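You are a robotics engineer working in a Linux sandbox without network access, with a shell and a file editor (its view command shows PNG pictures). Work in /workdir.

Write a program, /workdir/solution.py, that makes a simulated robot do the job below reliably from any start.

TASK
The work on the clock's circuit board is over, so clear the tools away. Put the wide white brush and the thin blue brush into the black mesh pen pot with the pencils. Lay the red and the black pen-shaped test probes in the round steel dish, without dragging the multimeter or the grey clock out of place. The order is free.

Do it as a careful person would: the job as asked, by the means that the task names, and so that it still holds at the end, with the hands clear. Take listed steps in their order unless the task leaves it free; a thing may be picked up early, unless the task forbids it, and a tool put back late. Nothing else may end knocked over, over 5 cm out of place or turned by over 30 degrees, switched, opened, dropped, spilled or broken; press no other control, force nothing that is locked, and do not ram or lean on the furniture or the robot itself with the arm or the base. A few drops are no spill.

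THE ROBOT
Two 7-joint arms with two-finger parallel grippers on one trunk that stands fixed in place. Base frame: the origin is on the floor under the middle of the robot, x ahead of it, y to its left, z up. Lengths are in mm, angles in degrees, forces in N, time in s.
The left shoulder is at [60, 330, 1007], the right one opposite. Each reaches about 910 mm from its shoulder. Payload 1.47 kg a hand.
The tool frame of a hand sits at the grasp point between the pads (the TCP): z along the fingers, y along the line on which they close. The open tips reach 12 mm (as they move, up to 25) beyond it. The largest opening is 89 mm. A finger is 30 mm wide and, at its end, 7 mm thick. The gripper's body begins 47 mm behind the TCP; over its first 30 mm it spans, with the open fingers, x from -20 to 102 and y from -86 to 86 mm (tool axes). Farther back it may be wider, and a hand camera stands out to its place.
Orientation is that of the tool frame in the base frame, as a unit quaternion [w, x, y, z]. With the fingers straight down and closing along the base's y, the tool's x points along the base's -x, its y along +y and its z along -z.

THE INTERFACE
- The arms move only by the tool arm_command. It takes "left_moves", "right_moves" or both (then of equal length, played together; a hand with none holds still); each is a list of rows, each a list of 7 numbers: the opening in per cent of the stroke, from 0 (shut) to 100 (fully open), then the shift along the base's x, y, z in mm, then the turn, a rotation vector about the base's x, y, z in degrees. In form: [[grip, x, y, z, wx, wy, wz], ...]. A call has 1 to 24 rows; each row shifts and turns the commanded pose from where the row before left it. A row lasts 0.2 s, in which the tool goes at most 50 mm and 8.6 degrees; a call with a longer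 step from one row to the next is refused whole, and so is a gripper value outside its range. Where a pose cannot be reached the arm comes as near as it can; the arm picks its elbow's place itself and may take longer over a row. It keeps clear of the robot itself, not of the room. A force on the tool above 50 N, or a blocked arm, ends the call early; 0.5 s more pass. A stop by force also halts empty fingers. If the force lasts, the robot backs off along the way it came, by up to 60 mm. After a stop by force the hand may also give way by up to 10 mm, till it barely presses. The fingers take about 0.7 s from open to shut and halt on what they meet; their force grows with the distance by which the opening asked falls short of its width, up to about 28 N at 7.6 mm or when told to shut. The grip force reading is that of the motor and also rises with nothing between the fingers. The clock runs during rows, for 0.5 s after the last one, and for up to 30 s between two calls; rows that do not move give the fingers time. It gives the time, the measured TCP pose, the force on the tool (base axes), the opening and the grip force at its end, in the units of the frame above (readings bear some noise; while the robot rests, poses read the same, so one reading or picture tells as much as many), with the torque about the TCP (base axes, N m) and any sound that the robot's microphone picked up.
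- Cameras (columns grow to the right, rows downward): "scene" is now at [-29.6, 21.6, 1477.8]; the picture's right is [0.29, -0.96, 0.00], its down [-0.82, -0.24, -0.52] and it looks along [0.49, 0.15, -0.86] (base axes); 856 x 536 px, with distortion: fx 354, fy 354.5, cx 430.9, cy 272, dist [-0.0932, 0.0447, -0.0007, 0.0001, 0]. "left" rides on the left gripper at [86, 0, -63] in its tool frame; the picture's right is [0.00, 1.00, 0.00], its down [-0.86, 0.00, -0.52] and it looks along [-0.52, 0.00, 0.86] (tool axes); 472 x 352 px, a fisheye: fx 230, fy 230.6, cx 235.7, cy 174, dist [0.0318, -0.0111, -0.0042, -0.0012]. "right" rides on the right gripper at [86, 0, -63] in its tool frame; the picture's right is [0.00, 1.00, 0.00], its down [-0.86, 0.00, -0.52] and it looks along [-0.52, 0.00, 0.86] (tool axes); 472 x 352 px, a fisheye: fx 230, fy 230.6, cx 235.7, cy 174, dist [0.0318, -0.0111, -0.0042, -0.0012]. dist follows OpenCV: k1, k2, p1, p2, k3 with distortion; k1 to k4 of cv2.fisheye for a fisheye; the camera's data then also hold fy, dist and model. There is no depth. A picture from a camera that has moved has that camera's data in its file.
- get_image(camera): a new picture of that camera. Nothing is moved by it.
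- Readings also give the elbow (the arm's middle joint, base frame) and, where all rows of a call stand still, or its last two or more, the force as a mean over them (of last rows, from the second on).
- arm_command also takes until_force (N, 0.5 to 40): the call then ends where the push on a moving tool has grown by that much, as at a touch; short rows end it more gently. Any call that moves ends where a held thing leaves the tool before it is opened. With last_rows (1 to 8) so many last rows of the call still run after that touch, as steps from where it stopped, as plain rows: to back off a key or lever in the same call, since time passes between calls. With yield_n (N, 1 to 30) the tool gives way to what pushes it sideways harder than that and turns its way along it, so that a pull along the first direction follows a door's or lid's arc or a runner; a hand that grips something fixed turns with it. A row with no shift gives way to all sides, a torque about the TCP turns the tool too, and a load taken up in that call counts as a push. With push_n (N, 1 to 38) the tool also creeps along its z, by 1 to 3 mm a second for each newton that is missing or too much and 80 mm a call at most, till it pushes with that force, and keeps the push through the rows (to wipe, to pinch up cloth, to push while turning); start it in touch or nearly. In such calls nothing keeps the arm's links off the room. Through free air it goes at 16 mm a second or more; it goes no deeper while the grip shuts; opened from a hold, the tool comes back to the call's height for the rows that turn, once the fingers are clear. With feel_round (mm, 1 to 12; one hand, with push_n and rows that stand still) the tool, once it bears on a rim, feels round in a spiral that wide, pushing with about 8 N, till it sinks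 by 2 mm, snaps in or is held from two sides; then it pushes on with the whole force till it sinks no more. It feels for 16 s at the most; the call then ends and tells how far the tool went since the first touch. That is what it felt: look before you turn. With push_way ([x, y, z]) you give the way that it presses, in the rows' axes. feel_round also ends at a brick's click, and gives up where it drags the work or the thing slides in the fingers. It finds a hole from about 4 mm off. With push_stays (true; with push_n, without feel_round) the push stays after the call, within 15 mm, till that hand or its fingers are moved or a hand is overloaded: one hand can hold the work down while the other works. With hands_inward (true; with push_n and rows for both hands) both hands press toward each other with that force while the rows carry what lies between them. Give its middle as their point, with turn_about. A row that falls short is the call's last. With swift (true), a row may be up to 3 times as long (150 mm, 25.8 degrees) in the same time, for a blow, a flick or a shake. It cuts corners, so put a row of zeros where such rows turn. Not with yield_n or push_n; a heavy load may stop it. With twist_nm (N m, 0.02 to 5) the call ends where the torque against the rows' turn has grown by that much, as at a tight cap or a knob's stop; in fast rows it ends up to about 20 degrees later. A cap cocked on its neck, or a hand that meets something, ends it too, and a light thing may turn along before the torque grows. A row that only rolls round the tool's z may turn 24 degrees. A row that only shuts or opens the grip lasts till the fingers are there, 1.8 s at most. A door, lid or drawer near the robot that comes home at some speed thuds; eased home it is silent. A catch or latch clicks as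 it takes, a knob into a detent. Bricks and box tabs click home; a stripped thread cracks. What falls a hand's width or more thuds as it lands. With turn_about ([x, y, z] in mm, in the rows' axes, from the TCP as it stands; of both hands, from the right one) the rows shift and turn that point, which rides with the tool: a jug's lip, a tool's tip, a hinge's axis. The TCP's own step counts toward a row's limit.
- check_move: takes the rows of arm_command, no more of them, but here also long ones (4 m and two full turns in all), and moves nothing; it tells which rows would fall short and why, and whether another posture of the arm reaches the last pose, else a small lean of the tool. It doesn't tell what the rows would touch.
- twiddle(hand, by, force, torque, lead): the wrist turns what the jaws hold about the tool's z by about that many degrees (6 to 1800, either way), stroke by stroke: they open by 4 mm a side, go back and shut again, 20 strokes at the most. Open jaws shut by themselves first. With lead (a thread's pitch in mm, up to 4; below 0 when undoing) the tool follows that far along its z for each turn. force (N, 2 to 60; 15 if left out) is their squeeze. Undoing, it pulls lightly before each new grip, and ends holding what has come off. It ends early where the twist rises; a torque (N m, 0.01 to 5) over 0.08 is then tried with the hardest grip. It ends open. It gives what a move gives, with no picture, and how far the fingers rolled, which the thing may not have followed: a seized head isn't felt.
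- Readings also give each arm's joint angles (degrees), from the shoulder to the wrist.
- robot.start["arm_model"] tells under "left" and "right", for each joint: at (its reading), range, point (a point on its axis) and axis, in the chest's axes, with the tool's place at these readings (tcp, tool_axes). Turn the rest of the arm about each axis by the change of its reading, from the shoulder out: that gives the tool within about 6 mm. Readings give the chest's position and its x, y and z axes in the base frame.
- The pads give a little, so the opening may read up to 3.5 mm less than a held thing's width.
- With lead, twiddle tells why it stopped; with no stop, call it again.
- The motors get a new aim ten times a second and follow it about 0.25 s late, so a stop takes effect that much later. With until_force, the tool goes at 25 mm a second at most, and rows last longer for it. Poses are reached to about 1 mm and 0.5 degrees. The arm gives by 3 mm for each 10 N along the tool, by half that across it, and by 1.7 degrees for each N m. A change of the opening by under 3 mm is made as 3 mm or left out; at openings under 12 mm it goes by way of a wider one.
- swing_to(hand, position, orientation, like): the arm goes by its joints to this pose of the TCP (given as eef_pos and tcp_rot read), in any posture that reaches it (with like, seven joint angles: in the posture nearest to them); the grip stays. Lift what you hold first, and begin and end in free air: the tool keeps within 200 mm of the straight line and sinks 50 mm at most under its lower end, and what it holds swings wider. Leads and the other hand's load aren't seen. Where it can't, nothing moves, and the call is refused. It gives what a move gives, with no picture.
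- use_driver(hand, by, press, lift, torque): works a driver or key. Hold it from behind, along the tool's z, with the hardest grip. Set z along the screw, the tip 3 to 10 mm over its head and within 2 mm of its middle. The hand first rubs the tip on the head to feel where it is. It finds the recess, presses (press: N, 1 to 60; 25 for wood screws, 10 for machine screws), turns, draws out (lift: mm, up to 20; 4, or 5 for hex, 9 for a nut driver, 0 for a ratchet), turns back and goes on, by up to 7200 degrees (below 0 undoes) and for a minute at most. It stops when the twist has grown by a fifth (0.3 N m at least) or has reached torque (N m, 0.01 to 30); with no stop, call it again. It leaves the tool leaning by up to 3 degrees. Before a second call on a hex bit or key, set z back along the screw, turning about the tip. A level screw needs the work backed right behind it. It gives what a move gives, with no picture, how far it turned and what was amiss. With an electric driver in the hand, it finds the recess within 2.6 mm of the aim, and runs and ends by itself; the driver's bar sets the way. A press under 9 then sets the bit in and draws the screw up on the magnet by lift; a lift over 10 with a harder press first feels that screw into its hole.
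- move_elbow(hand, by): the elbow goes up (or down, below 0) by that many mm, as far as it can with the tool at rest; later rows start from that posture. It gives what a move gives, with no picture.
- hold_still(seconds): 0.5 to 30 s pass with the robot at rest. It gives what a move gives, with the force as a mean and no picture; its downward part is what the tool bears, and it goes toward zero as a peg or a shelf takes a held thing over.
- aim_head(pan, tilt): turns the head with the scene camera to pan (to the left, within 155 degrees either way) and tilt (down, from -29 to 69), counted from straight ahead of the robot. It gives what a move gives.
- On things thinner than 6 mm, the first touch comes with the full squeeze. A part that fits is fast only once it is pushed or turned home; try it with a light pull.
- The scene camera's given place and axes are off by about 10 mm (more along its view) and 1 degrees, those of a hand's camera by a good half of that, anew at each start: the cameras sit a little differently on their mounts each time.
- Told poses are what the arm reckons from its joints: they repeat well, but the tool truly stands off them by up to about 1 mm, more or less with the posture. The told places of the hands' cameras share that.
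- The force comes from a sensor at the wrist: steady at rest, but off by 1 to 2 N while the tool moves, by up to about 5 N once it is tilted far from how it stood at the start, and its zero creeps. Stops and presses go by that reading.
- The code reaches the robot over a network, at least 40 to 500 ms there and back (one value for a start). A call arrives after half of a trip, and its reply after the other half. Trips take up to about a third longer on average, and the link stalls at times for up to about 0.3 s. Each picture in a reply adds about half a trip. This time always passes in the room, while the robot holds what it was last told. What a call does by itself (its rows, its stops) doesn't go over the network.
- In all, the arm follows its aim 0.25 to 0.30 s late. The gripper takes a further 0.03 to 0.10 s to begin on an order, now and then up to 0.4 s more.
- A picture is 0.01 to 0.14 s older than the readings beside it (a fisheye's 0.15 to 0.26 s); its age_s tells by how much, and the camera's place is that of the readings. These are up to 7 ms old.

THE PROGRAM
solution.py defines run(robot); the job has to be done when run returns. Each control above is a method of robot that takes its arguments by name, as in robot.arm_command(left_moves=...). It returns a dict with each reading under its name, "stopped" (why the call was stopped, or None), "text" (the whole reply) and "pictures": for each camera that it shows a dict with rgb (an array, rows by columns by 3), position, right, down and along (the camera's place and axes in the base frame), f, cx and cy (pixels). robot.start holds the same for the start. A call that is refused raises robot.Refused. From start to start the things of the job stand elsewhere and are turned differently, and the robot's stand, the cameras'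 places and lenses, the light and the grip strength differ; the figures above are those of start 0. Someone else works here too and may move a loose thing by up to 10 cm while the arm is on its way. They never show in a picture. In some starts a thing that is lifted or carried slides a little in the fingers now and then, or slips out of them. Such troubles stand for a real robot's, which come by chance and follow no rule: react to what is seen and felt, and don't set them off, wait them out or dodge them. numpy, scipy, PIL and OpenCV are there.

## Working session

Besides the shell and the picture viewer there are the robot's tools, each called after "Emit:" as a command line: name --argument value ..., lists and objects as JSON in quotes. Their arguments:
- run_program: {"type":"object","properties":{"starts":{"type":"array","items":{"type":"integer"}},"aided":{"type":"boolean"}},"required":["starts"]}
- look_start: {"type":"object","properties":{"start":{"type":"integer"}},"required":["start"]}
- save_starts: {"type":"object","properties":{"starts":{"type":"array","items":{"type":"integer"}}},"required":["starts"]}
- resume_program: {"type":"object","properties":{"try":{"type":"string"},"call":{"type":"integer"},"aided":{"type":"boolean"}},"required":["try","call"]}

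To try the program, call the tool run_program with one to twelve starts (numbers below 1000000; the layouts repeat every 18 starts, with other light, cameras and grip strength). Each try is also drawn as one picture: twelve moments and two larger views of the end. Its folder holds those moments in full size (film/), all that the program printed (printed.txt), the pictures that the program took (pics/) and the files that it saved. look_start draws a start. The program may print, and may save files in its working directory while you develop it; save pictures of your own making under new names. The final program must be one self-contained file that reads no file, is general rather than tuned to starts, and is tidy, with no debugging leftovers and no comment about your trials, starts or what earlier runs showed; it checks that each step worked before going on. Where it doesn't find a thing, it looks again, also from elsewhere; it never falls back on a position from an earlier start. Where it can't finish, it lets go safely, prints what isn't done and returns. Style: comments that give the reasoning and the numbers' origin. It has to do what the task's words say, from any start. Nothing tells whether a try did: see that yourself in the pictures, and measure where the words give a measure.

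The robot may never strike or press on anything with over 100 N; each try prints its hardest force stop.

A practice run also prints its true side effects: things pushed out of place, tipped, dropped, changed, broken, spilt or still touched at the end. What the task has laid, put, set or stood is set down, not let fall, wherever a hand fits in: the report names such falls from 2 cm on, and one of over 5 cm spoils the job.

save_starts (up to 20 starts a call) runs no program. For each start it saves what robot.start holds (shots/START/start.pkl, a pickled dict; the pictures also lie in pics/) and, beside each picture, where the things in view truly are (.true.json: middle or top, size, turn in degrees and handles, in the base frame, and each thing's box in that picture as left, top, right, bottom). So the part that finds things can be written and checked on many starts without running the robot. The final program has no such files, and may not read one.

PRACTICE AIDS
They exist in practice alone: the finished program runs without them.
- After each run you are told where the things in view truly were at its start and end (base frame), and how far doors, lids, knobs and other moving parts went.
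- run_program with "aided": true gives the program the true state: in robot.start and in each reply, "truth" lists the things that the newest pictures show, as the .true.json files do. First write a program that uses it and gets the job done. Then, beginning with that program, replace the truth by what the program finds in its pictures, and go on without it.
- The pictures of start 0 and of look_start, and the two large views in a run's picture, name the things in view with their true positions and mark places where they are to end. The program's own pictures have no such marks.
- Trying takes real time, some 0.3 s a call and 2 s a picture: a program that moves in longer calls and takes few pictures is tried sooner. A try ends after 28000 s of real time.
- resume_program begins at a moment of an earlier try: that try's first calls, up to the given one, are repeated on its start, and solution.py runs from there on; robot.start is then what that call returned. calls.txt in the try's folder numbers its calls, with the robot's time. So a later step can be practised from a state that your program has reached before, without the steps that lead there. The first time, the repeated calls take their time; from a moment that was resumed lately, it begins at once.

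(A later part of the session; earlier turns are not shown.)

View /workdir/v/m0.png

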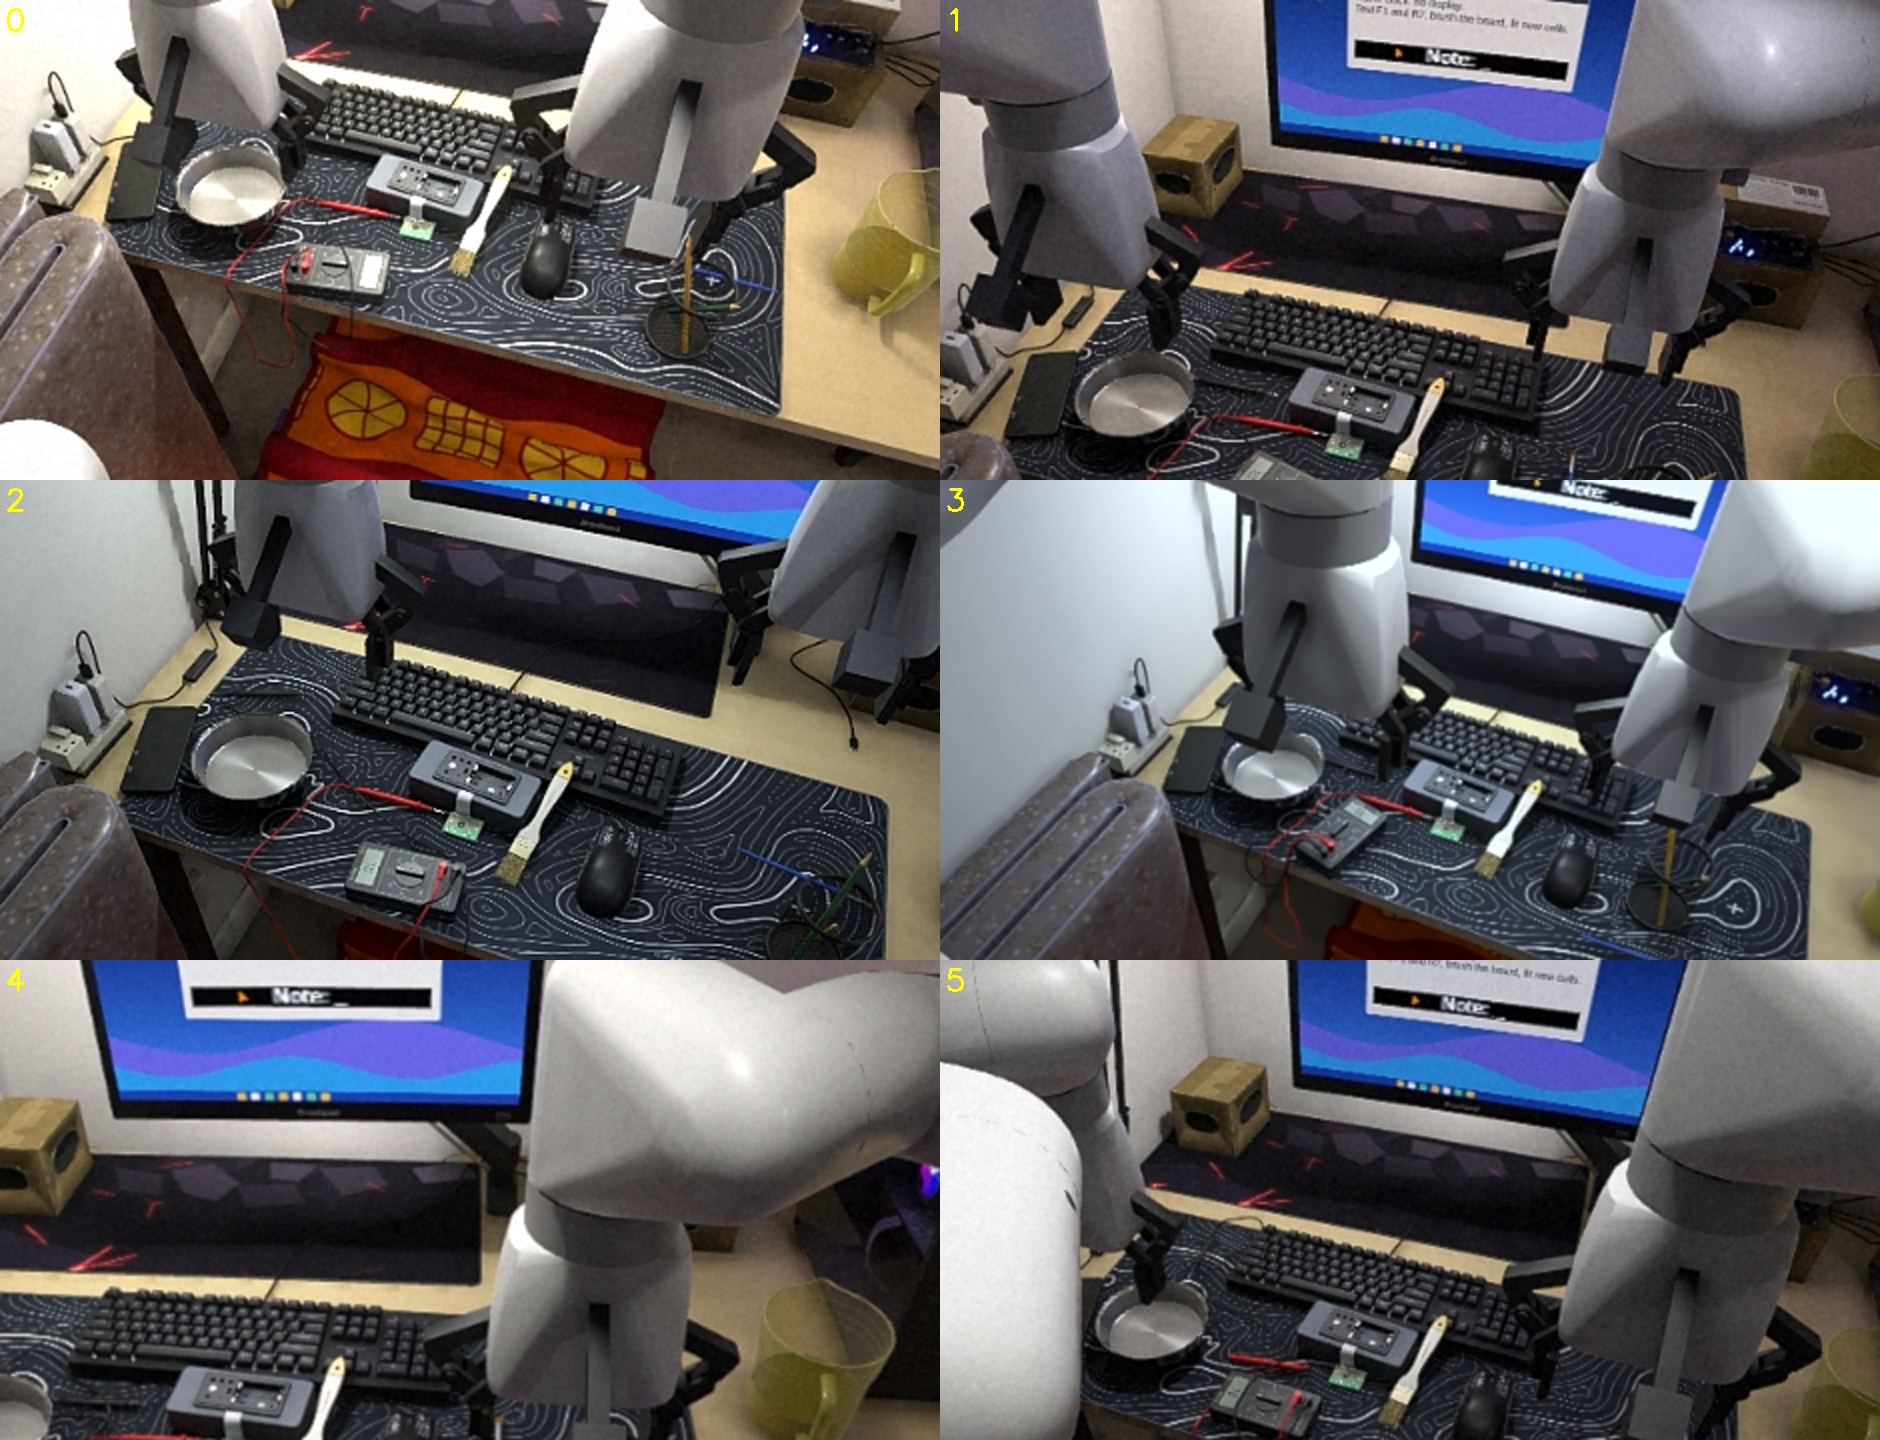

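```bash
cd /workdir; cat > solution.py <<'E'
import numpy as np, pickle, time
from scipy.spatial.transform import Rotation as Rot

def quat2R(q): return Rot.from_quat([q[1],q[2],q[3],q[0]]).as_matrix()
DOWN=np.diag([-1.,1,-1])
def Rz(d): return Rot.from_euler('z',d,degrees=True).as_matrix()
def Ry(d): return Rot.from_euler('y',d,degrees=True).as_matrix()
class B:
    def __init__(s,robot):
        s.r=robot; s.last=robot.start; s.grip={'left':100,'right':100}; s.n=0
    def pose(s,h): return np.array(s.last[h+'_eef_pos']),quat2R(s.last[h+'_tcp_rot'])
    def move(s,h,p,R,**k):
        p0,R0=s.pose(h); d=np.array(p)-p0; w=Rot.from_matrix(R@R0.T).as_rotvec(degrees=True)
        n=int(max(1,np.ceil(np.linalg.norm(d)/40),np.ceil(np.linalg.norm(w)/8)))
        rows=[[s.grip[h],*(d/n),*(w/n)]]*n
        rows=[[float(x) for x in r] for r in rows]
        while rows:
            s.last=s.r.arm_command(**{h+'_moves':rows[:24]},**k); rows=rows[24:]
        p1,R1=s.pose(h)
        print(h,'to',np.round(p),'err',np.round(p1-p,1),np.round(Rot.from_matrix(R1@R.T).as_rotvec(degrees=True),1),s.last['stopped'],list(s.last['pictures']),s.last[h+'_joint angles'],s.last['t'])
    def pic(s,c):
        r=s.r.get_image(camera=c)
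        pickle.dump(r,open(f'p{s.n:02d}_{c}.pkl','wb')); s.n+=1
        return r
def run(robot):
    b=B(robot)
    print(dir(robot))
    b.move('left',[480,450,1000],DOWN); print(b.last['text'])
    r=b.pic('left'); print(r.keys(), r['text'])
    b.move('left',[600,430,930],DOWN); b.pic('left')
    b.move('left',[700,480,880],DOWN); b.pic('left')
    b.move('left',[600,400,950],Ry(31)@DOWN); b.pic('left')
    b.move('left',[600,200,900],DOWN); b.pic('left')
    b.move('left',[350,500,1050],DOWN)
    b.move('right',[520,-150,1000],DOWN); b.pic('right')
    b.move('right',[480,-165,980],Ry(31)@DOWN); b.pic('right')
    b.move('right',[350,-450,1050],DOWN)
    r=robot.aim_head(pan=12,tilt=50); print(r['text'],list(r['pictures']))
    b.pic('scene')
    print(robot.check_move(right_moves=[[100,600,0,0,0,0,0],[100,-300,0,0,0,0,90]]))
E
```

```text
(no output)
```

Emit:
run_program --starts '[0]' --aided true

```text
start 0: the program ran to its end; ended at 28 s after 19 calls; force stops 0; side effects: none; picture: runs/002_start0/film.png
truly, at the start (base frame, mm): flat brush middle [629.0, 106.0, 774.0], turned 171.0 degrees; pen pot middle [534.0, -165.0, 802.0], turned -149.0 degrees; fine brush middle [641.0, -207.0, 756.0], turned 88.0 degrees; test probe middle [607.0, 271.0, 759.0], turned -88.0 degrees; steel parts dish middle [572.0, 444.0, 774.0], turned -84.0 degrees; test probe middle [739.0, 515.0, 759.0], turned 97.0 degrees; multimeter middle [490.0, 263.0, 766.0], turned -172.0 degrees; alarm clock middle [655.0, 196.0, 772.0], turned -95.0 degrees; test lead plug middle [477.0, 299.0, 787.0], turned -172.0 degrees; test lead plug middle [475.0, 313.0, 787.0], turned -172.0 degrees; range dial middle [490.0, 267.0, 783.0], turned to 135.0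 degrees (shut 0.0, open 270.0); test lead middle [531.0, 313.0, 740.0]; ribbon cable middle [617.0, 196.0, 777.0], its own corners [[614.0, 204.0, 762.0], [614.0, 187.0, 762.0], [627.0, 187.0, 788.0], [628.0, 204.0, 788.0]], 53% lying open; test lead middle [473.0, 361.0, 694.0]; clock circuit board middle [599.0, 189.0, 757.0], turned -90.0 degrees; short pencil middle [542.0, -155.0, 823.0], turned -149.0 degrees
truly, at the end (base frame, mm): flat brush middle [629.0, 106.0, 774.0], turned 171.0 degrees; pen pot middle [534.0, -165.0, 802.0], turned -149.0 degrees; fine brush middle [641.0, -207.0, 756.0], turned 88.0 degrees; test probe middle [607.0, 271.0, 759.0], turned -88.0 degrees; steel parts dish middle [572.0, 444.0, 774.0], turned -84.0 degrees; test probe middle [739.0, 515.0, 759.0], turned 97.0 degrees; multimeter middle [490.0, 263.0, 766.0], turned -172.0 degrees; alarm clock middle [655.0, 196.0, 772.0], turned -95.0 degrees; test lead plug middle [475.0, 313.0, 787.0], turned -172.0 degrees; travel adaptor middle [499.0, 686.0, 798.0], turned -90.0 degrees; test lead plug middle [477.0, 299.0, 787.0], turned -172.0 degrees; phone charger middle [547.0, 689.0, 818.0], turned -90.0 degrees; range dial middle [490.0, 267.0, 783.0], turned to 135.0 degrees (shut 0.0, open 270.0); lamp adaptor middle [581.0, 689.0, 822.0], turned -90.0 degrees; phone middle [573.0, 599.0, 758.0], turned -70.0 degrees; test lead middle [473.0, 361.0, 694.0]
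truly, parts that move: range dial turns from 0 (shut) to 270 (open) degrees: 135 at the start, 135 to 135 on the way, 135 at the end; ctrl key slides from 0 (shut) to 4 (open) mm: -0 at the start, -0 to -0 on the way, -0 at the end; sys key slides from 0 (shut) to 4 (open) mm: -0 at the start, -0 to -0 on the way, -0 at the end; alt key slides from 0 (shut) to 4 (open) mm: -0 at the start, -0 to -0 on the way, -0 at the end; shift key slides from 0 (shut) to 4 (open) mm: -0 at the start, -0 to -0 on the way, -0 at the end; z key slides from 0 (shut) to 4 (open) mm: -0 at the start, -0 to -0 on the way, -0 at the end; caps key slides from 0 (shut) to 4 (open) mm: -0 at the start, -0 to -0 on the way, -0 at the end; x key slides from 0 (shut) to 4 (open) mm: -0 at the start, -0 to -0 on the way, -0 at the end
 shoulder); short by 249.0 mm and 0.0 degrees; another posture of the arm reaches the last pose)', 'truth': [{'name': 'flat brush', 'centre': [629.0, 106.0, 774.0], 'size': [178.0, 27.0, 8.0], 'yaw': 171.0, 'tilt': 12, 'foot_top_z': [751.0, 796.0]}, {'name': 'pen pot', 'centre': [534.0, -165.0, 802.0], 'size': [80.0, 80.0, 98.0], 'yaw': -149.0, 'tilt': 0, 'foot_top_z': [753.0, 851.0]}, {'name': 'fine brush', 'centre': [641.0, -207.0, 756.0], 'size': [168.0, 9.0, 6.0], 'yaw': 88.0, 'tilt': 30, 'foot_top_z': [751.0, 761.0]}, {'name': 'test probe', 'centre': [607.0, 271.0, 759.0], 'size': [112.0, 13.0, 13.0], 'yaw': -88.0, 'tilt': 1, 'foot_top_z': [751.0, 767.0]}, {'name': 'steel parts dish', 'centre': [572.0, 444.0, 774.0], 'size': [150.0, 146.0, 42.0], 'yaw': -84.0, 'tilt': 0, 'foot_top_z': [753.0, 795.0]}, {'name': 'test probe', 'centre': [739.0, 515.0, 759.0], 'size': [112.0, 13.0, 13.0], 'yaw': 97.0, 'tilt': 2, 'foot_top_z': [751.0, 767.0]}, {'name': 'multimeter',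 'centre': [490.0, 263.0, 766.0], 'size': [68.0, 126.0, 26.0], 'yaw': -172.0, 'tilt': 0, 'foot_top_z': [753.0, 779.0]}, {'name': 'alarm clock', 'centre': [655.0, 196.0, 772.0], 'size': [150.0, 70.0, 39.0], 'yaw': -95.0, 'tilt': 0, 'foot_top_z': [753.0, 792.0]}, {'name': 'test lead plug', 'centre': [475.0, 313.0, 787.0], 'size': [21.0, 9.0, 15.0], 'yaw': -172.0, 'tilt': 0, 'foot_top_z': [780.0, 795.0]}, {'name': 'travel adaptor', 'centre': [499.0, 686.0, 798.0], 'size': [45.0, 36.0, 38.0], 'yaw': -90.0, 'tilt': 0, 'foot_top_z': [779.0, 817.0]}, {'name': 'test lead plug', 'centre': [477.0, 299.0, 787.0], 'size': [21.0, 9.0, 15.0], 'yaw': -172.0, 'tilt': 0, 'foot_top_z': [780.0, 795.0]}, {'name': 'phone charger', 'centre': [547.0, 689.0, 818.0], 'size': [38.0, 25.0, 78.0], 'yaw': -90.0, 'tilt': 0, 'foot_top_z': [779.0, 857.0]}, {'name': 'range dial', 'centre': [490.0, 267.0, 783.0], 'handles': [[490.0, 267.0, 786.0]], 'moves': 'turns', 'axis': [0.0, 0.0, -1.0], 'pivot': [490.0, 267.0, 779.0], 'now': 135.0, 'shut_open': [0.0, 270.0]}, {'name': 'lamp adaptor', 'centre': [581.0, 689.0, 822.0], 'size': [38.0, 25.0, 86.0], 'yaw': -90.0, 'tilt': 0, 'foot_top_z': [779.0, 865.0]}, {'name': 'phone', 'centre': [573.0, 599.0, 758.0], 'size': [68.0, 10.0, 155.0], 'yaw': -70.0, 'tilt': 89, 'foot_top_z': [750.0, 765.0]}, {'name': 'test lead', 'centre': [473.0, 361.0, 694.0], 'corners': [[601.0, 365.0, 755.0], [445.0, 404.0, 741.0], [436.0, 321.0, 698.0], [605.0, 331.0, 757.0]], 'top_z': 791.0}], 'pictures': {}}
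```

```bash
cd /workdir; ls -R runs/002_start0 | head -60; cut -c1-900 runs/002_start0/printed.txt | head -70; cat runs/002_start0/calls.txt | cut -c1-200
```

```text
runs/002_start0:
calls.txt
film
film.png
p00_left.pkl
p01_left.pkl
p02_left.pkl
p03_left.pkl
p04_left.pkl
p05_right.pkl
p06_right.pkl
p07_scene.pkl
pics
printed.txt
solution.py

runs/002_start0/film:
00_0s.png
01_5s.png
02_5s.png
03_13s.png
04_13s.png
05_19s.png
06_19s.png
07_25s.png
08_25s.png
09_27s.png
10_27s.png
11_28s.png

runs/002_start0/pics:
000_left.json
000_left.png
000_right.json
000_right.png
000_scene.json
000_scene.png
002_left.json
002_left.png
004_left.json
004_left.png
007_left.json
007_left.png
009_left.json
009_left.png
012_left.json
012_left.png
016_right.json
016_right.png
018_right.json
018_right.png
022_scene.json
022_scene.png
['Refused', '__class__', '__delattr__', '__dict__', '__dir__', '__doc__', '__eq__', '__firstlineno__', '__format__', '__ge__', '__getattr__', '__getattribute__', '__getstate__', '__gt__', '__hash__', '__init__', '__init_subclass__', '__le__', '__lt__', '__module__', '__ne__', '__new__', '__reduce__', '__reduce_ex__', '__repr__', '__setattr__', '__sizeof__', '__static_attributes__', '__str__', '__subclasshook__', '__weakref__', '_answer', '_n', 'start']
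left to [ 480  450 1000] err [ 0.4 -0.2 -0.1] [-0.1  0.2 -0.1] None [] [72.4, -37.5, -71.4, 117.1, -35.9, 79.3, -167.0] 1.9
t: 1.9
left_eef_pos: [480.4, 449.8, 999.9]
left_tcp_rot: [-0.002, 0.001, 1.0, -0.001]
left_contact_force: [-0.3, -0.3, 0.2]
left_torque: [0.02, -0.04, 0.0]
left_finger_gap: 88.9
left_finger_force: 0.0
left_joint angles: [72.4, -37.5, -71.4, 117.1, -35.9, 79.3, -167.0]
left_elbow: [58.0, 501.8, 1250.0]
right_eef_pos: [319.5, -23.3, 1147.1]
right_tcp_rot: [0.0, 0.0, 1.0, 0.0]
right_contact_force: [0.0, -0.1, 0.4]
right_torque: [0.01, 0.0, 0.0]
right_finger_gap: 88.9
right_finger_force: 0.1
right_joint angles: [44.3, -12.8, 4.6, 100.7, 1.0, 92.0, -131.1]
right_elbow: [47.1, -337.1, 1303.9]
left joints allow a turn about the tool's z of: [30.0, -360.0]
chest position: [-0.1, -0.2, 1007.1]
chest axes: [[1.0, 0.0, 0.0], [0.0, 1.0, 0.0002], [0.0, -0.0002, 1.0]]
head pan, tilt: [16.6, 59.0]
dict_keys(['stopped', 'text', 'taken', 'truth', 'pictures']) taken
left to [600 430 930] err [-0.5  0.8  0.4] [ 0.1 -0.1  0. ] None [] [110.4, -44.0, -101.9, 98.9, -44.7, 75.3, -161.8] 4.9
left to [700 480 880] err [-0.2  0.1 -0.6] [0. 0. 0.] None [] [132.5, -60.1, -115.7, 67.7, -52.3, 81.0, -169.9] 7.2
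left to [600 400 950] err [0.4 0.8 1.4] [-0.2 -0.5  0.2] None [] [152.2, -60.4, -119.1, 43.6, -43.6, 123.8, -168.4] 9.3
left to [600 200 900] err [ 0.6  0.  -2.2] [0.1 0.6 0. ] None [] [137.8, -45.8, -106.6, 98.8, -45.9, 72.5, -137.6] 12.7
left to [ 350  500 1050] err [-0.9 -1.2  0.2] [ 0.2 -0.1  0.1] None [] [53.1, -61.7, -49.2, 125.8, -42.9, 100.9, -165.5] 17.0
right to [ 520 -150 1000] err [0.4 0.  0.9] [0.1 0.1 0. ] None [] [31.7, 3.7, -10.7, 107.0, 0.9, 69.4, -159.3] 19.3
right to [ 480 -165  980] err [-0.2  0.2 -0.7] [ 0.  -0.3  0.1] None [] [25.4, 21.5, -10.9, 86.7, 11.3, 102.1, -166.5] 21.4
right to [ 350 -450 1050] err [0.1 0.7 1.4] [-0.2  0.  -0.1] None [] [31.9, -44.6, -37.3, 131.2, -25.5, 87.2, -175.2] 25.4
t: 26.8
left_eef_pos: [349.4, 498.3, 1050.5]
left_tcp_rot: [0.001, -0.001, 1.0, 0.001]
left_contact_force: [-0.1, 0.1, -0.3]
left_torque: [-0.02, -0.02, 0.0]
left_finger_gap: 88.9
left_finger_force: 0.1
left_joint angles: [53.2, -61.6, -49.2, 125.8, -42.9, 100.8, -165.5]
left_elbow: [-53.0, 547.0, 1175.9]
right_eef_pos: [350.1, -449.2, 1051.4]
right_tcp_rot: [0.0, 0.001, 1.0, -0.002]
right_contact_force: [0.5, -0.6, 0.7]
right_torque: [0.09, 0.08, 0.0]
right_finger_gap: 88.9
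right_finger_force: 0.0
right_joint angles: [31.9, -44.6, -37.3, 131.2, -25.4, 87.2, -175.2]
right_elbow: [-73.0, -450.0, 1245.1]
chest position: [-0.1, 0.0, 1007.1]
chest axes: [[1.0, 0.0, 0.0], [0.0, 1.0, 0.0], [0.0, 0.0, 1.0]]
head pan, tilt: [11.9, 50.0] []
{'stopped': None, 'text': 'right hand would fall short: row 1, 2 (row 1: joint 7 at its end (1 is at the shoulder); short by 249.0 mm and 0.0 degrees; another posture of the arm reaches the last pose)', 'right hand would fall short': 'row 1, 2 (row 1: joint 7 at its end (1 is at the shoulder); short by 249.0 mm and 0.0 degrees; another posture of the arm reaches the last pose)', 'truth': [{'name': 'flat brush', 'centre': [629.0, 106.0, 774.0], 'size': [178.0, 27.0, 8.0], 'yaw': 171.0, 'tilt': 12, 'foot_top_z': [751.0, 796.0]}, {'name': 'pen pot', 'centre': [534.0, -165.0, 802.0], 'size': [80.0, 80.0, 98.0], 'yaw': -149.0, 'tilt': 0, 'foot_top_z': [753.0, 851.0]}, {'name': 'fine brush', 'centre': [641.0, -207.0, 756.0], 'size': [168.0, 9.0, 6.0], 'yaw': 88.0, 'tilt': 30, 'foot_top_z': [751.0, 761.0]}, {'name': 'test probe', 'centre': [607.0, 271.0, 759.0], 'size': [112.0, 13.0, 13.0], 'ya
1 1.9 s arm_command
2 2.2 s get_image
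3 4.9 s arm_command
4 5.2 s get_image
5 7.2 s arm_command
6 7.5 s get_image
7 9.3 s arm_command
8 9.7 s get_image
9 12.7 s arm_command
10 13.0 s get_image
11 17.0 s arm_command
12 19.3 s arm_command
13 19.6 s get_image
14 21.4 s arm_command
15 21.7 s get_image
16 25.4 s arm_command
17 26.8 s aim_head
18 27.1 s get_image
19 27.7 s check_move
```

```bash
cd /workdir; cat > show.py <<'E'
import cv2,numpy as np,sys
# show.py out scale cols files...
out,sc,cols=sys.argv[1],float(sys.argv[2]),int(sys.argv[3])
ims=[]
for f in sys.argv[4:]:
    im=cv2.resize(cv2.imread(f),None,fx=sc,fy=sc,interpolation=cv2.INTER_CUBIC if sc>1 else cv2.INTER_AREA)
    cv2.putText(im,'/'.join(f.split('/')[1::2])[-34:],(5,18),0,0.55,(0,255,255),1); ims.append(im)
H=max(i.shape[0] for i in ims);W=max(i.shape[1] for i in ims)
ims=[cv2.copyMakeBorder(i,0,H-i.shape[0],0,W-i.shape[1],0) for i in ims]
while len(ims)%cols: ims.append(ims[0]*0)
cv2.imwrite(out,np.vstack([np.hstack(ims[i:i+cols]) for i in range(0,len(ims),cols)]))
E
P=runs/002_start0/pics; python3 show.py v/a.png 2 2 $P/004_left.png $P/007_left.png $P/009_left.png $P/012_left.png $P/016_right.png $P/018_right.png
```

```text
(no output)
```

View /workdir/v/a.png

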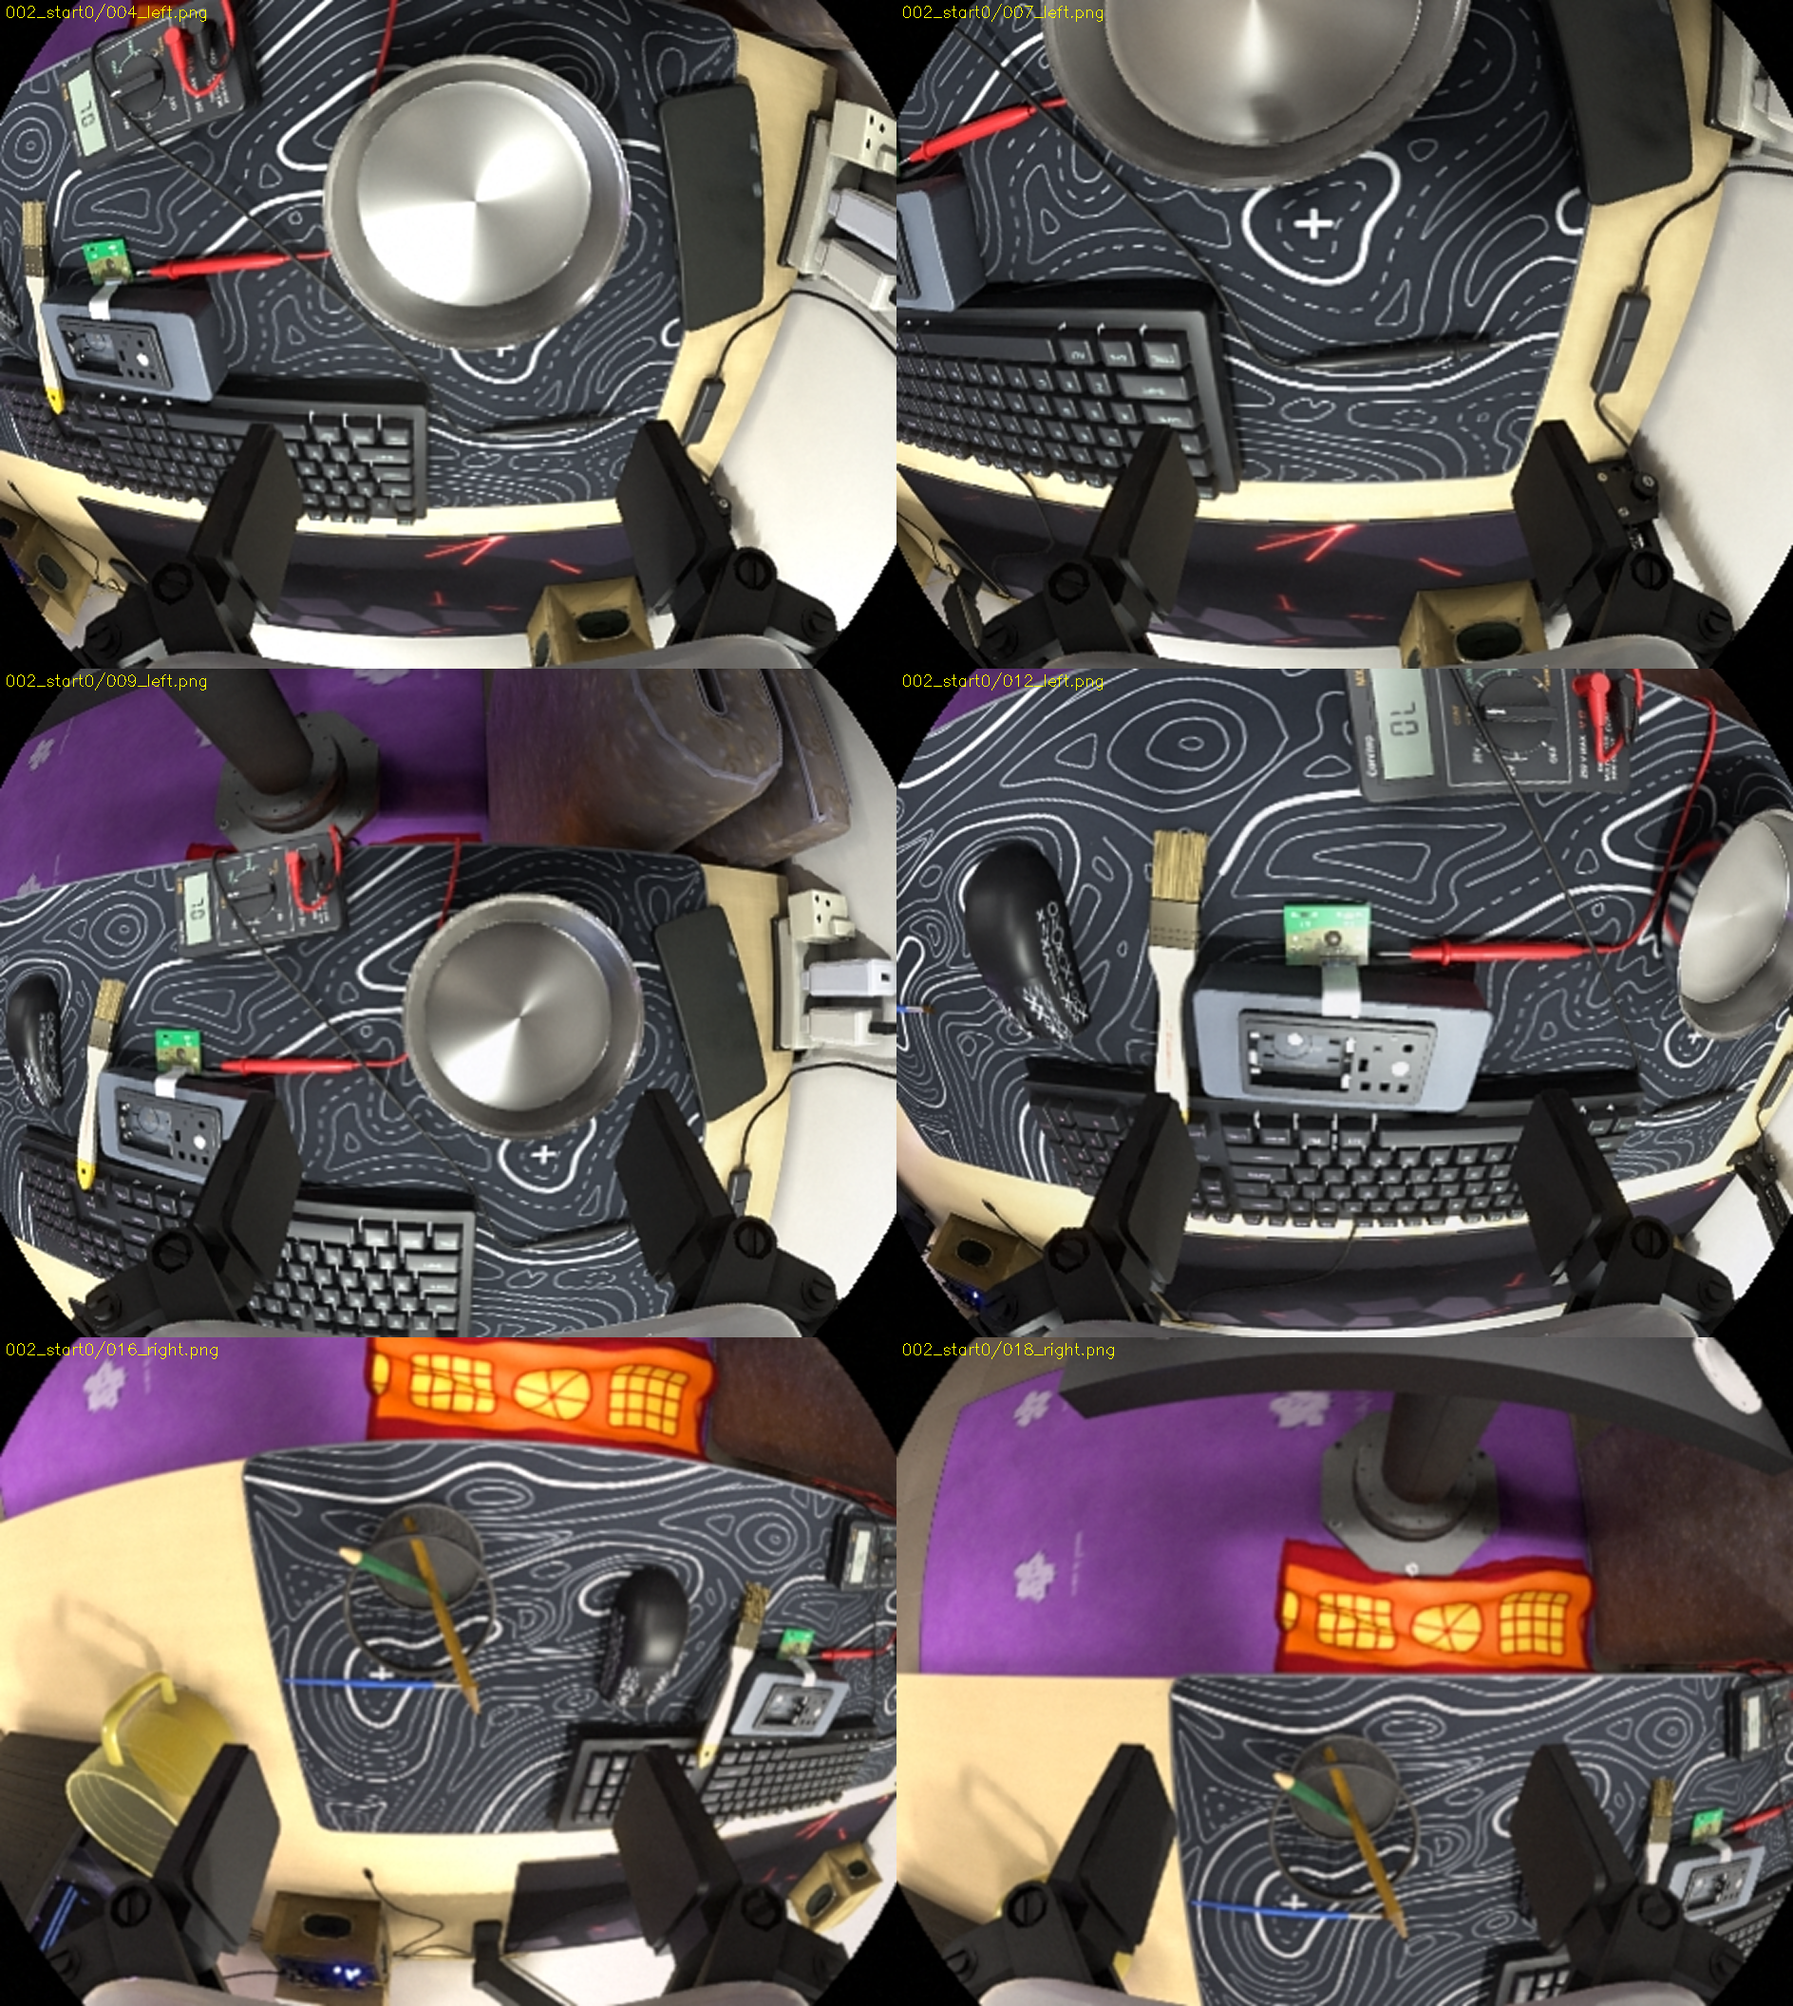

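View /workdir/runs/002_start0/film.png

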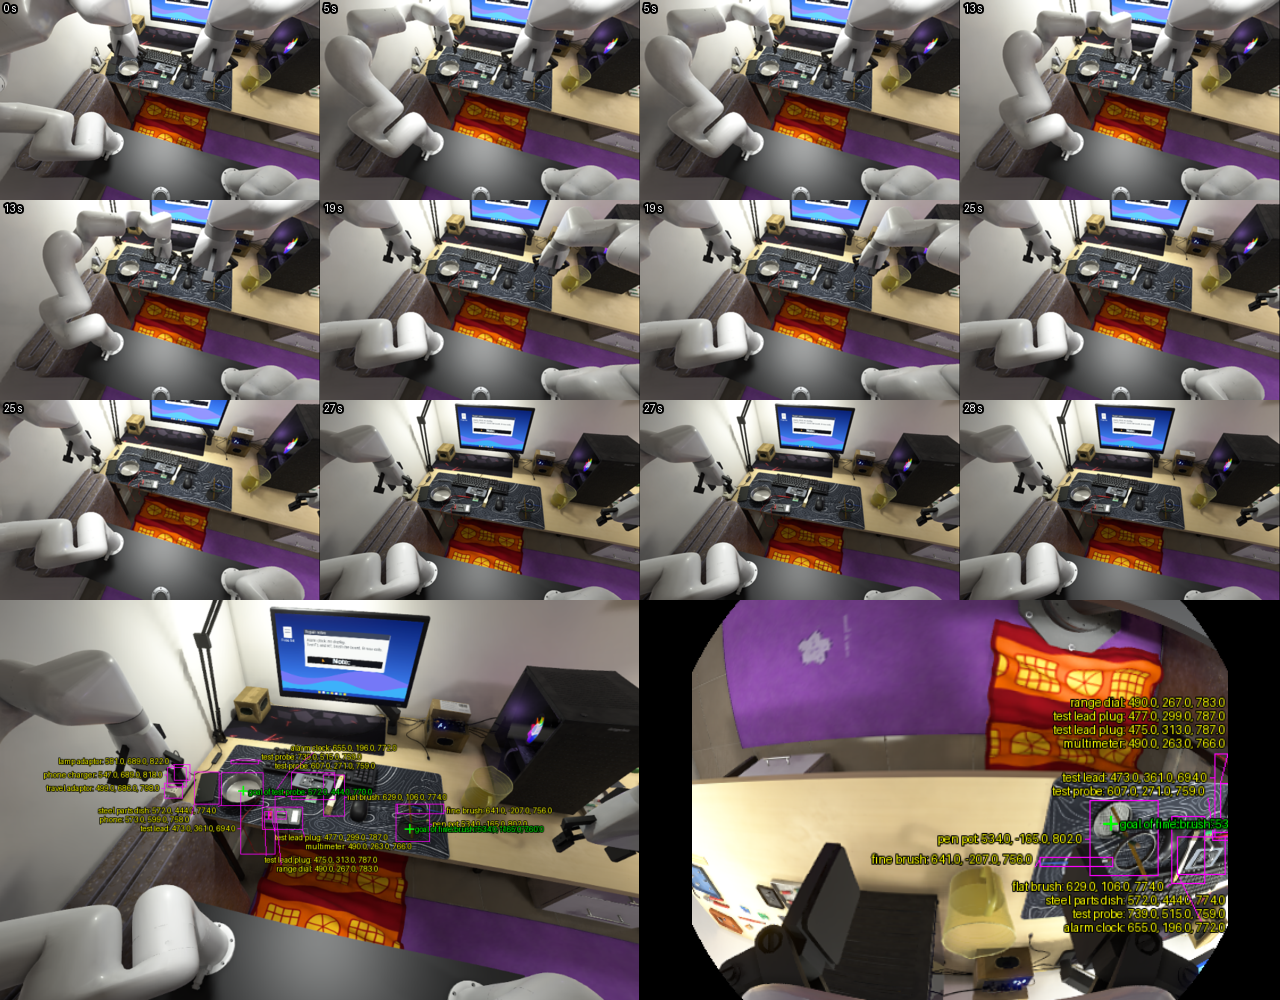

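```bash
cd /workdir; mkdir -p dev; cat > dev/base.py <<'E'
import numpy as np, pickle, time, cv2
from scipy.spatial.transform import Rotation as Rot

def quat2R(q): return Rot.from_quat([q[1],q[2],q[3],q[0]]).as_matrix()
def R2quat(R):
    x,y,z,w=Rot.from_matrix(R).as_quat(); return [float(w),float(x),float(y),float(z)]
DOWN=np.diag([-1.,1,-1])
def Rz(d): return Rot.from_euler('z',d,degrees=True).as_matrix()
def Ry(d): return Rot.from_euler('y',d,degrees=True).as_matrix()
def Rx(d): return Rot.from_euler('x',d,degrees=True).as_matrix()
def frame(z,x):
    z=np.array(z,float);z/=np.linalg.norm(z);x=np.array(x,float);x=x-z*(x@z);x/=np.linalg.norm(x)
    return np.c_[x,np.cross(z,x),z]
class B:
    def __init__(s,robot):
        s.r=robot; s.last=robot.start; s.grip={'left':100,'right':100}; s.n=0
    def pose(s,h): return np.array(s.last[h+'_eef_pos']),quat2R(s.last[h+'_tcp_rot'])
    def move(s,h,p,R=None,step=40,hold=0,via=None,**k):
        p0,R0=s.pose(h)
        if R is None: R=R0
        p=np.array(p,float)
        d=p-p0; w=Rot.from_matrix(R@R0.T).as_rotvec(degrees=True)
        n=int(max(1,np.ceil(np.linalg.norm(d)/step),np.ceil(np.linalg.norm(w)/8)))
        rows=[[s.grip[h],*(d/n),*(w/n)]]*n+[[s.grip[h],0,0,0,0,0,0]]*hold
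        rows=[[float(x) for x in r] for r in rows]
        while rows:
            s.last=s.r.arm_command(**{h+'_moves':rows[:24]},**k); rows=rows[24:]
            if s.last['stopped']: break
        p1,R1=s.pose(h)
        print(h,'to',np.round(p),'err',np.round(p1-p,1),np.round(Rot.from_matrix(R1@R.T).as_rotvec(degrees=True),1),s.last['stopped'],s.last[h+'_joint angles'],'F',s.last[h+'_contact_force'],'gap',s.last[h+'_finger_gap'],s.last[h+'_finger_force'],'t',s.last['t'])
    def jaws(s,h,mm):
        s.grip[h]=mm/0.889
        s.last=s.r.arm_command(**{h+'_moves':[[min(100,s.grip[h]),0,0,0,0,0,0]]*2})
        s.grip[h]=min(100,s.grip[h])
        print(h,'jaws',mm,'gap',s.last[h+'_finger_gap'],s.last[h+'_finger_force'],s.last[h+'_eef_pos'],s.last[h+'_contact_force'],s.last['stopped'],s.last['t'])
    def pic(s,c,tag=''):
        r=s.r.get_image(camera=c)
        p=dict(r['pictures'][c]); p['truth']=r.get('truth'); p['cam']=c
        p['state']={k:v for k,v in s.last.items() if k not in('pictures','truth','text')}
        pickle.dump(p,open(f'p{s.n:02d}_{c}{tag}.pkl','wb')); s.n+=1
        return p
E
cat > dev/e2.py <<'E'
def run(robot):
    b=B(robot)
    b.move('left',[400,330,1050],DOWN)
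    b.move('right',[490,0,850],DOWN)
    for g in (89,60,40,25,12,0):
        b.jaws('right',g)
        b.move('right',[490,30,790],DOWN)
        b.move('right',[490,30,750],DOWN,step=2,until_force=2)
        print(b.last['text'][:50], b.last['right_eef_pos'])
        b.move('right',[490,30,790],DOWN)
    print(b.last['text'])
    # side views of the right hand
    b.move('right',[490,0,950],DOWN)
    b.move('left',[490,230,950],Rx(-50)@DOWN)
    b.move('left',[490,200,950],frame([0,-1,-0.1],[-1,0,0]))
    for g in (0,):
        b.jaws('right',g); b.pic('left')
    b.move('right',[490,0,950],Rz(-90)@DOWN)
    for g in (0,25,45,89):
        b.jaws('right',g); b.pic('left')
    b.jaws('right',25)
    b.move('right',[490,0,950],Rz(-170)@DOWN);b.pic('left')
    b.pic('right'); b.jaws('right',0); b.pic('right')
    print(b.last['text'])
E
cat dev/base.py dev/e2.py > solution.py
```

```text
(no output)
```

Emit:
run_program --starts '[0]'

```text
start 0: the program ran to its end; ended at 71 s after 46 calls; force stops 0; side effects: none; picture: runs/003_start0/film.png
truly, at the start (base frame, mm): flat brush middle [629.0, 106.0, 774.0], turned 171.0 degrees; pen pot middle [534.0, -165.0, 802.0], turned -149.0 degrees; fine brush middle [641.0, -207.0, 756.0], turned 88.0 degrees; test probe middle [607.0, 271.0, 759.0], turned -88.0 degrees; steel parts dish middle [572.0, 444.0, 774.0], turned -84.0 degrees; test probe middle [739.0, 515.0, 759.0], turned 97.0 degrees; multimeter middle [490.0, 263.0, 766.0], turned -172.0 degrees; alarm clock middle [655.0, 196.0, 772.0], turned -95.0 degrees; test lead plug middle [477.0, 299.0, 787.0], turned -172.0 degrees; test lead plug middle [475.0, 313.0, 787.0], turned -172.0 degrees; range dial middle [490.0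, 267.0, 783.0], turned to 135.0 degrees (shut 0.0, open 270.0); test lead middle [531.0, 313.0, 740.0]; ribbon cable middle [617.0, 196.0, 777.0], its own corners [[614.0, 204.0, 762.0], [614.0, 187.0, 762.0], [627.0, 187.0, 788.0], [628.0, 204.0, 788.0]], 53% lying open; test lead middle [473.0, 361.0, 694.0]; clock circuit board middle [599.0, 189.0, 757.0], turned -90.0 degrees; short pencil middle [542.0, -155.0, 823.0], turned -149.0 degrees
truly, at the end (base frame, mm): flat brush middle [629.0, 106.0, 774.0], turned 171.0 degrees; pen pot middle [534.0, -165.0, 802.0], turned -149.0 degrees; fine brush middle [641.0, -207.0, 756.0], turned 88.0 degrees; test probe middle [607.0, 271.0, 759.0], turned -88.0 degrees; steel parts dish middle [572.0, 444.0, 774.0], turned -84.0 degrees; multimeter middle [490.0, 263.0, 766.0], turned -172.0 degrees; alarm clock middle [655.0, 196.0, 772.0], turned -95.0 degrees; range dial middle [490.0, 267.0, 783.0], turned to 135.0 degrees (shut 0.0, open 270.0); test lead plug middle [477.0, 299.0, 787.0], turned -172.0 degrees; test lead plug middle [475.0, 313.0, 787.0], turned -172.0 degrees; back thumb button middle [600.0, 40.0, 774.0], slid to -0.0 (shut 0.0, open 1.0); computer mouse middle [597.0, 11.0, 773.0], turned -91.0 degrees; short pencil middle [542.0, -155.0, 823.0], turned -149.0 degrees; ribbon cable middle [617.0, 196.0, 777.0], its own corners [[614.0, 204.0, 762.0], [614.0, 187.0, 762.0], [627.0, 187.0, 788.0], [628.0, 204.0, 788.0]], 53% lying open; forward thumb button middle [616.0, 40.0, 774.0], slid to -0.0 (shut 0.0, open 1.0); short pencil middle [526.0, -175.0, 823.0], turned -149.0 degrees
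truly, parts that move: range dial turns from 0 (shut) to 270 (open) degrees: 135 at the start, 135 to 135 on the way, 135 at the end; alt key slides from 0 (shut) to 4 (open) mm: -0 at the start, -0 to -0 on the way, -0 at the end; menu mouse button slides from 0 (shut) to 1 (open) mm: -0 at the start, -0 to -0 on the way, -0 at the end; main mouse button slides from 0 (shut) to 1 (open) mm: -0 at the start, -0 to -0 on the way, -0 at the end; keypad period key slides from 0 (shut) to 4 (open) mm: -0 at the start, -0 to -0 on the way, -0 at the end; keypad zero key slides from 0 (shut) to 4 (open) mm: -0 at the start, -0 to -0 on the way, -0 at the end; keypad enter key slides from 0 (shut) to 4 (open) mm: -0 at the start, -0 to -0 on the way, -0 at the end; back thumb button slides from 0 (shut) to 1 (open) mm: -0 at the start, -0 to -0 on the way, -0 at the end
s allow a turn about the tool's z of: [350.0, -70.0]
chest position: [-0.1, 0.0, 1007.1]
chest axes: [[1.0, 0.0, 0.0], [0.0, 1.0, 0.0], [0.0, 0.0, 1.0]]
head pan, tilt: [16.6, 59.0]
right to [490.   0. 950.] err [-0.7 -0.6  0.2] [0.1 0.  0. ] None [34.0, 14.4, 3.8, 101.7, -1.0, 63.9, -141.8] F [0.0, 0.0, 0.4] gap 0.0 22.5 t 45.5
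left to [490. 230. 950.] err [-0.6 -0.2 -0.9] [-0.1  0.1 -0. ] None [89.5, -67.6, -84.3, 131.3, -21.8, 53.1, -160.7] F [0.4, 0.8, 0.0] gap 88.9 0.1 t 47.7
left to [490. 200. 950.] err [-0.2  5.1  1.3] [ 7.1 -0.6 -0. ] stopped in row 5 (left hand): the arm was blocked (forearm on something outside); the commanded pose is now the measured one [89.5, -91.9, -91.9, 132.9, -19.8, 48.7, -169.2] F [0.4, 1.2, 0.1] gap 88.9 0.0 t 50.5
right jaws 0 gap 0.0 22.7 [488.9, 0.4, 950.3] [0.0, 0.0, 0.4] None 51.8
right to [490.   0. 950.] err [0.8 0.2 0.4] [ 0.2  0.  -0.2] None [40.5, 14.7, -3.4, 101.3, 1.0, 64.1, -53.1] F [0.0, 0.1, 0.1] gap 0.0 22.5 t 55.5
right jaws 0 gap 0.0 21.8 [490.8, 0.3, 950.3] [0.0, 0.2, -0.1] None 56.8
right jaws 25 gap 24.7 0.1 [490.7, 0.3, 950.3] [0.0, -0.1, 0.1] None 58.8
right jaws 45 gap 44.8 0.2 [490.7, 0.3, 950.3] [0.0, 0.1, 0.1] None 60.7
right jaws 89 gap 88.9 0.0 [490.7, 0.3, 950.3] [0.0, 0.2, 0.1] None 62.9
right jaws 25 gap 24.7 0.0 [490.7, 0.3, 950.3] [0.2, 0.2, 0.1] None 65.3
right to [490.   0. 950.] err [-0.7  0.8 -0.1] [0.1 0.1 0.1] None [46.4, 14.7, -9.8, 101.5, 2.9, 64.0, 25.5] F [0.3, -0.1, 0.3] gap 24.7 0.1 t 68.3
right jaws 0 gap 0.0 22.5 [489.2, 0.8, 949.9] [0.4, 0.0, 0.2] None 70.7
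t: 70.7
left_eef_pos: [489.8, 205.2, 951.4]
left_tcp_rot: [0.004, 0.004, 0.782, -0.624]
left_contact_force: [0.7, 1.0, 0.5]
left_mean force: [0.36, 1.12, 0.37]
left_torque: [0.05, 0.0, -0.1]
left_finger_gap: 88.9
left_finger_force: 0.1
left_joint angles: [89.5, -92.0, -91.9, 132.9, -19.8, 48.7, -169.2]
left_elbow: [110.1, 623.1, 994.9]
right_eef_pos: [489.2, 0.8, 949.9]
right_tcp_rot: [-0.001, 0.996, 0.089, -0.001]
right_contact_force: [0.4, 0.0, 0.2]
right_mean force: [0.31, -0.07, 0.21]
right_torque: [-0.01, 0.06, 0.0]
right_finger_gap: 0.0
right_finger_force: 22.5
right_joint angles: [46.3, 14.7, -9.8, 101.5, 2.9, 64.0, 25.3]
right_elbow: [152.0, -246.2, 1277.0]
right joints allow a turn about the tool's z of: [180.0, -200.0]
chest position: [-0.1, 0.0, 1007.1]
chest axes: [[1.0, 0.0, 0.0], [0.0, 1.0, 0.0], [0.0, 0.0, 1.0]]
head pan, tilt: [16.6, 59.0]
hardest press of base, trunk or arm so far: 45 N
stops so far: 1
```

```bash
cd /workdir; grep -E "^t: |until|touch|jaws" runs/003_start0/printed.txt | cut -c1-260 | head -40; ls runs/003_start0/pics | grep png; P=runs/003_start0/pics; python3 show.py v/a.png 1.4 3 $(ls $P/0[0-9][0-9]_*.png | grep -v 000_)
```

```text
right jaws 89 gap 88.9 0.0 [489.5, 0.3, 850.5] [0.2, -0.4, 0.4] None 5.3
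t: 10.5
right jaws 60 gap 60.0 0.0 [489.6, 29.7, 789.7] [0.3, -0.4, 0.2] None 13.5
t: 17.4
right jaws 40 gap 39.9 0.1 [489.1, 29.9, 789.7] [-0.1, 0.3, 0.2] None 20.1
t: 23.7
right jaws 25 gap 24.7 0.1 [490.0, 29.3, 789.8] [0.4, -0.1, 0.4] None 26.3
t: 30.0
right jaws 12 gap 12.2 0.0 [490.4, 29.4, 789.8] [0.1, 0.1, 0.3] None 32.7
t: 36.3
right jaws 0 gap 0.0 22.3 [489.6, 29.4, 790.1] [0.2, -0.1, 0.7] None 38.9
t: 42.5
t: 43.6
right jaws 0 gap 0.0 22.7 [488.9, 0.4, 950.3] [0.0, 0.0, 0.4] None 51.8
right jaws 0 gap 0.0 21.8 [490.8, 0.3, 950.3] [0.0, 0.2, -0.1] None 56.8
right jaws 25 gap 24.7 0.1 [490.7, 0.3, 950.3] [0.0, -0.1, 0.1] None 58.8
right jaws 45 gap 44.8 0.2 [490.7, 0.3, 950.3] [0.0, 0.1, 0.1] None 60.7
right jaws 89 gap 88.9 0.0 [490.7, 0.3, 950.3] [0.0, 0.2, 0.1] None 62.9
right jaws 25 gap 24.7 0.0 [490.7, 0.3, 950.3] [0.2, 0.2, 0.1] None 65.3
right jaws 0 gap 0.0 22.5 [489.2, 0.8, 949.9] [0.4, 0.0, 0.2] None 70.7
t: 70.7
000_left.png
000_right.png
000_scene.png
039_left.png
043_left.png
045_left.png
048_left.png
050_left.png
054_left.png
055_right.png
057_right.png
```

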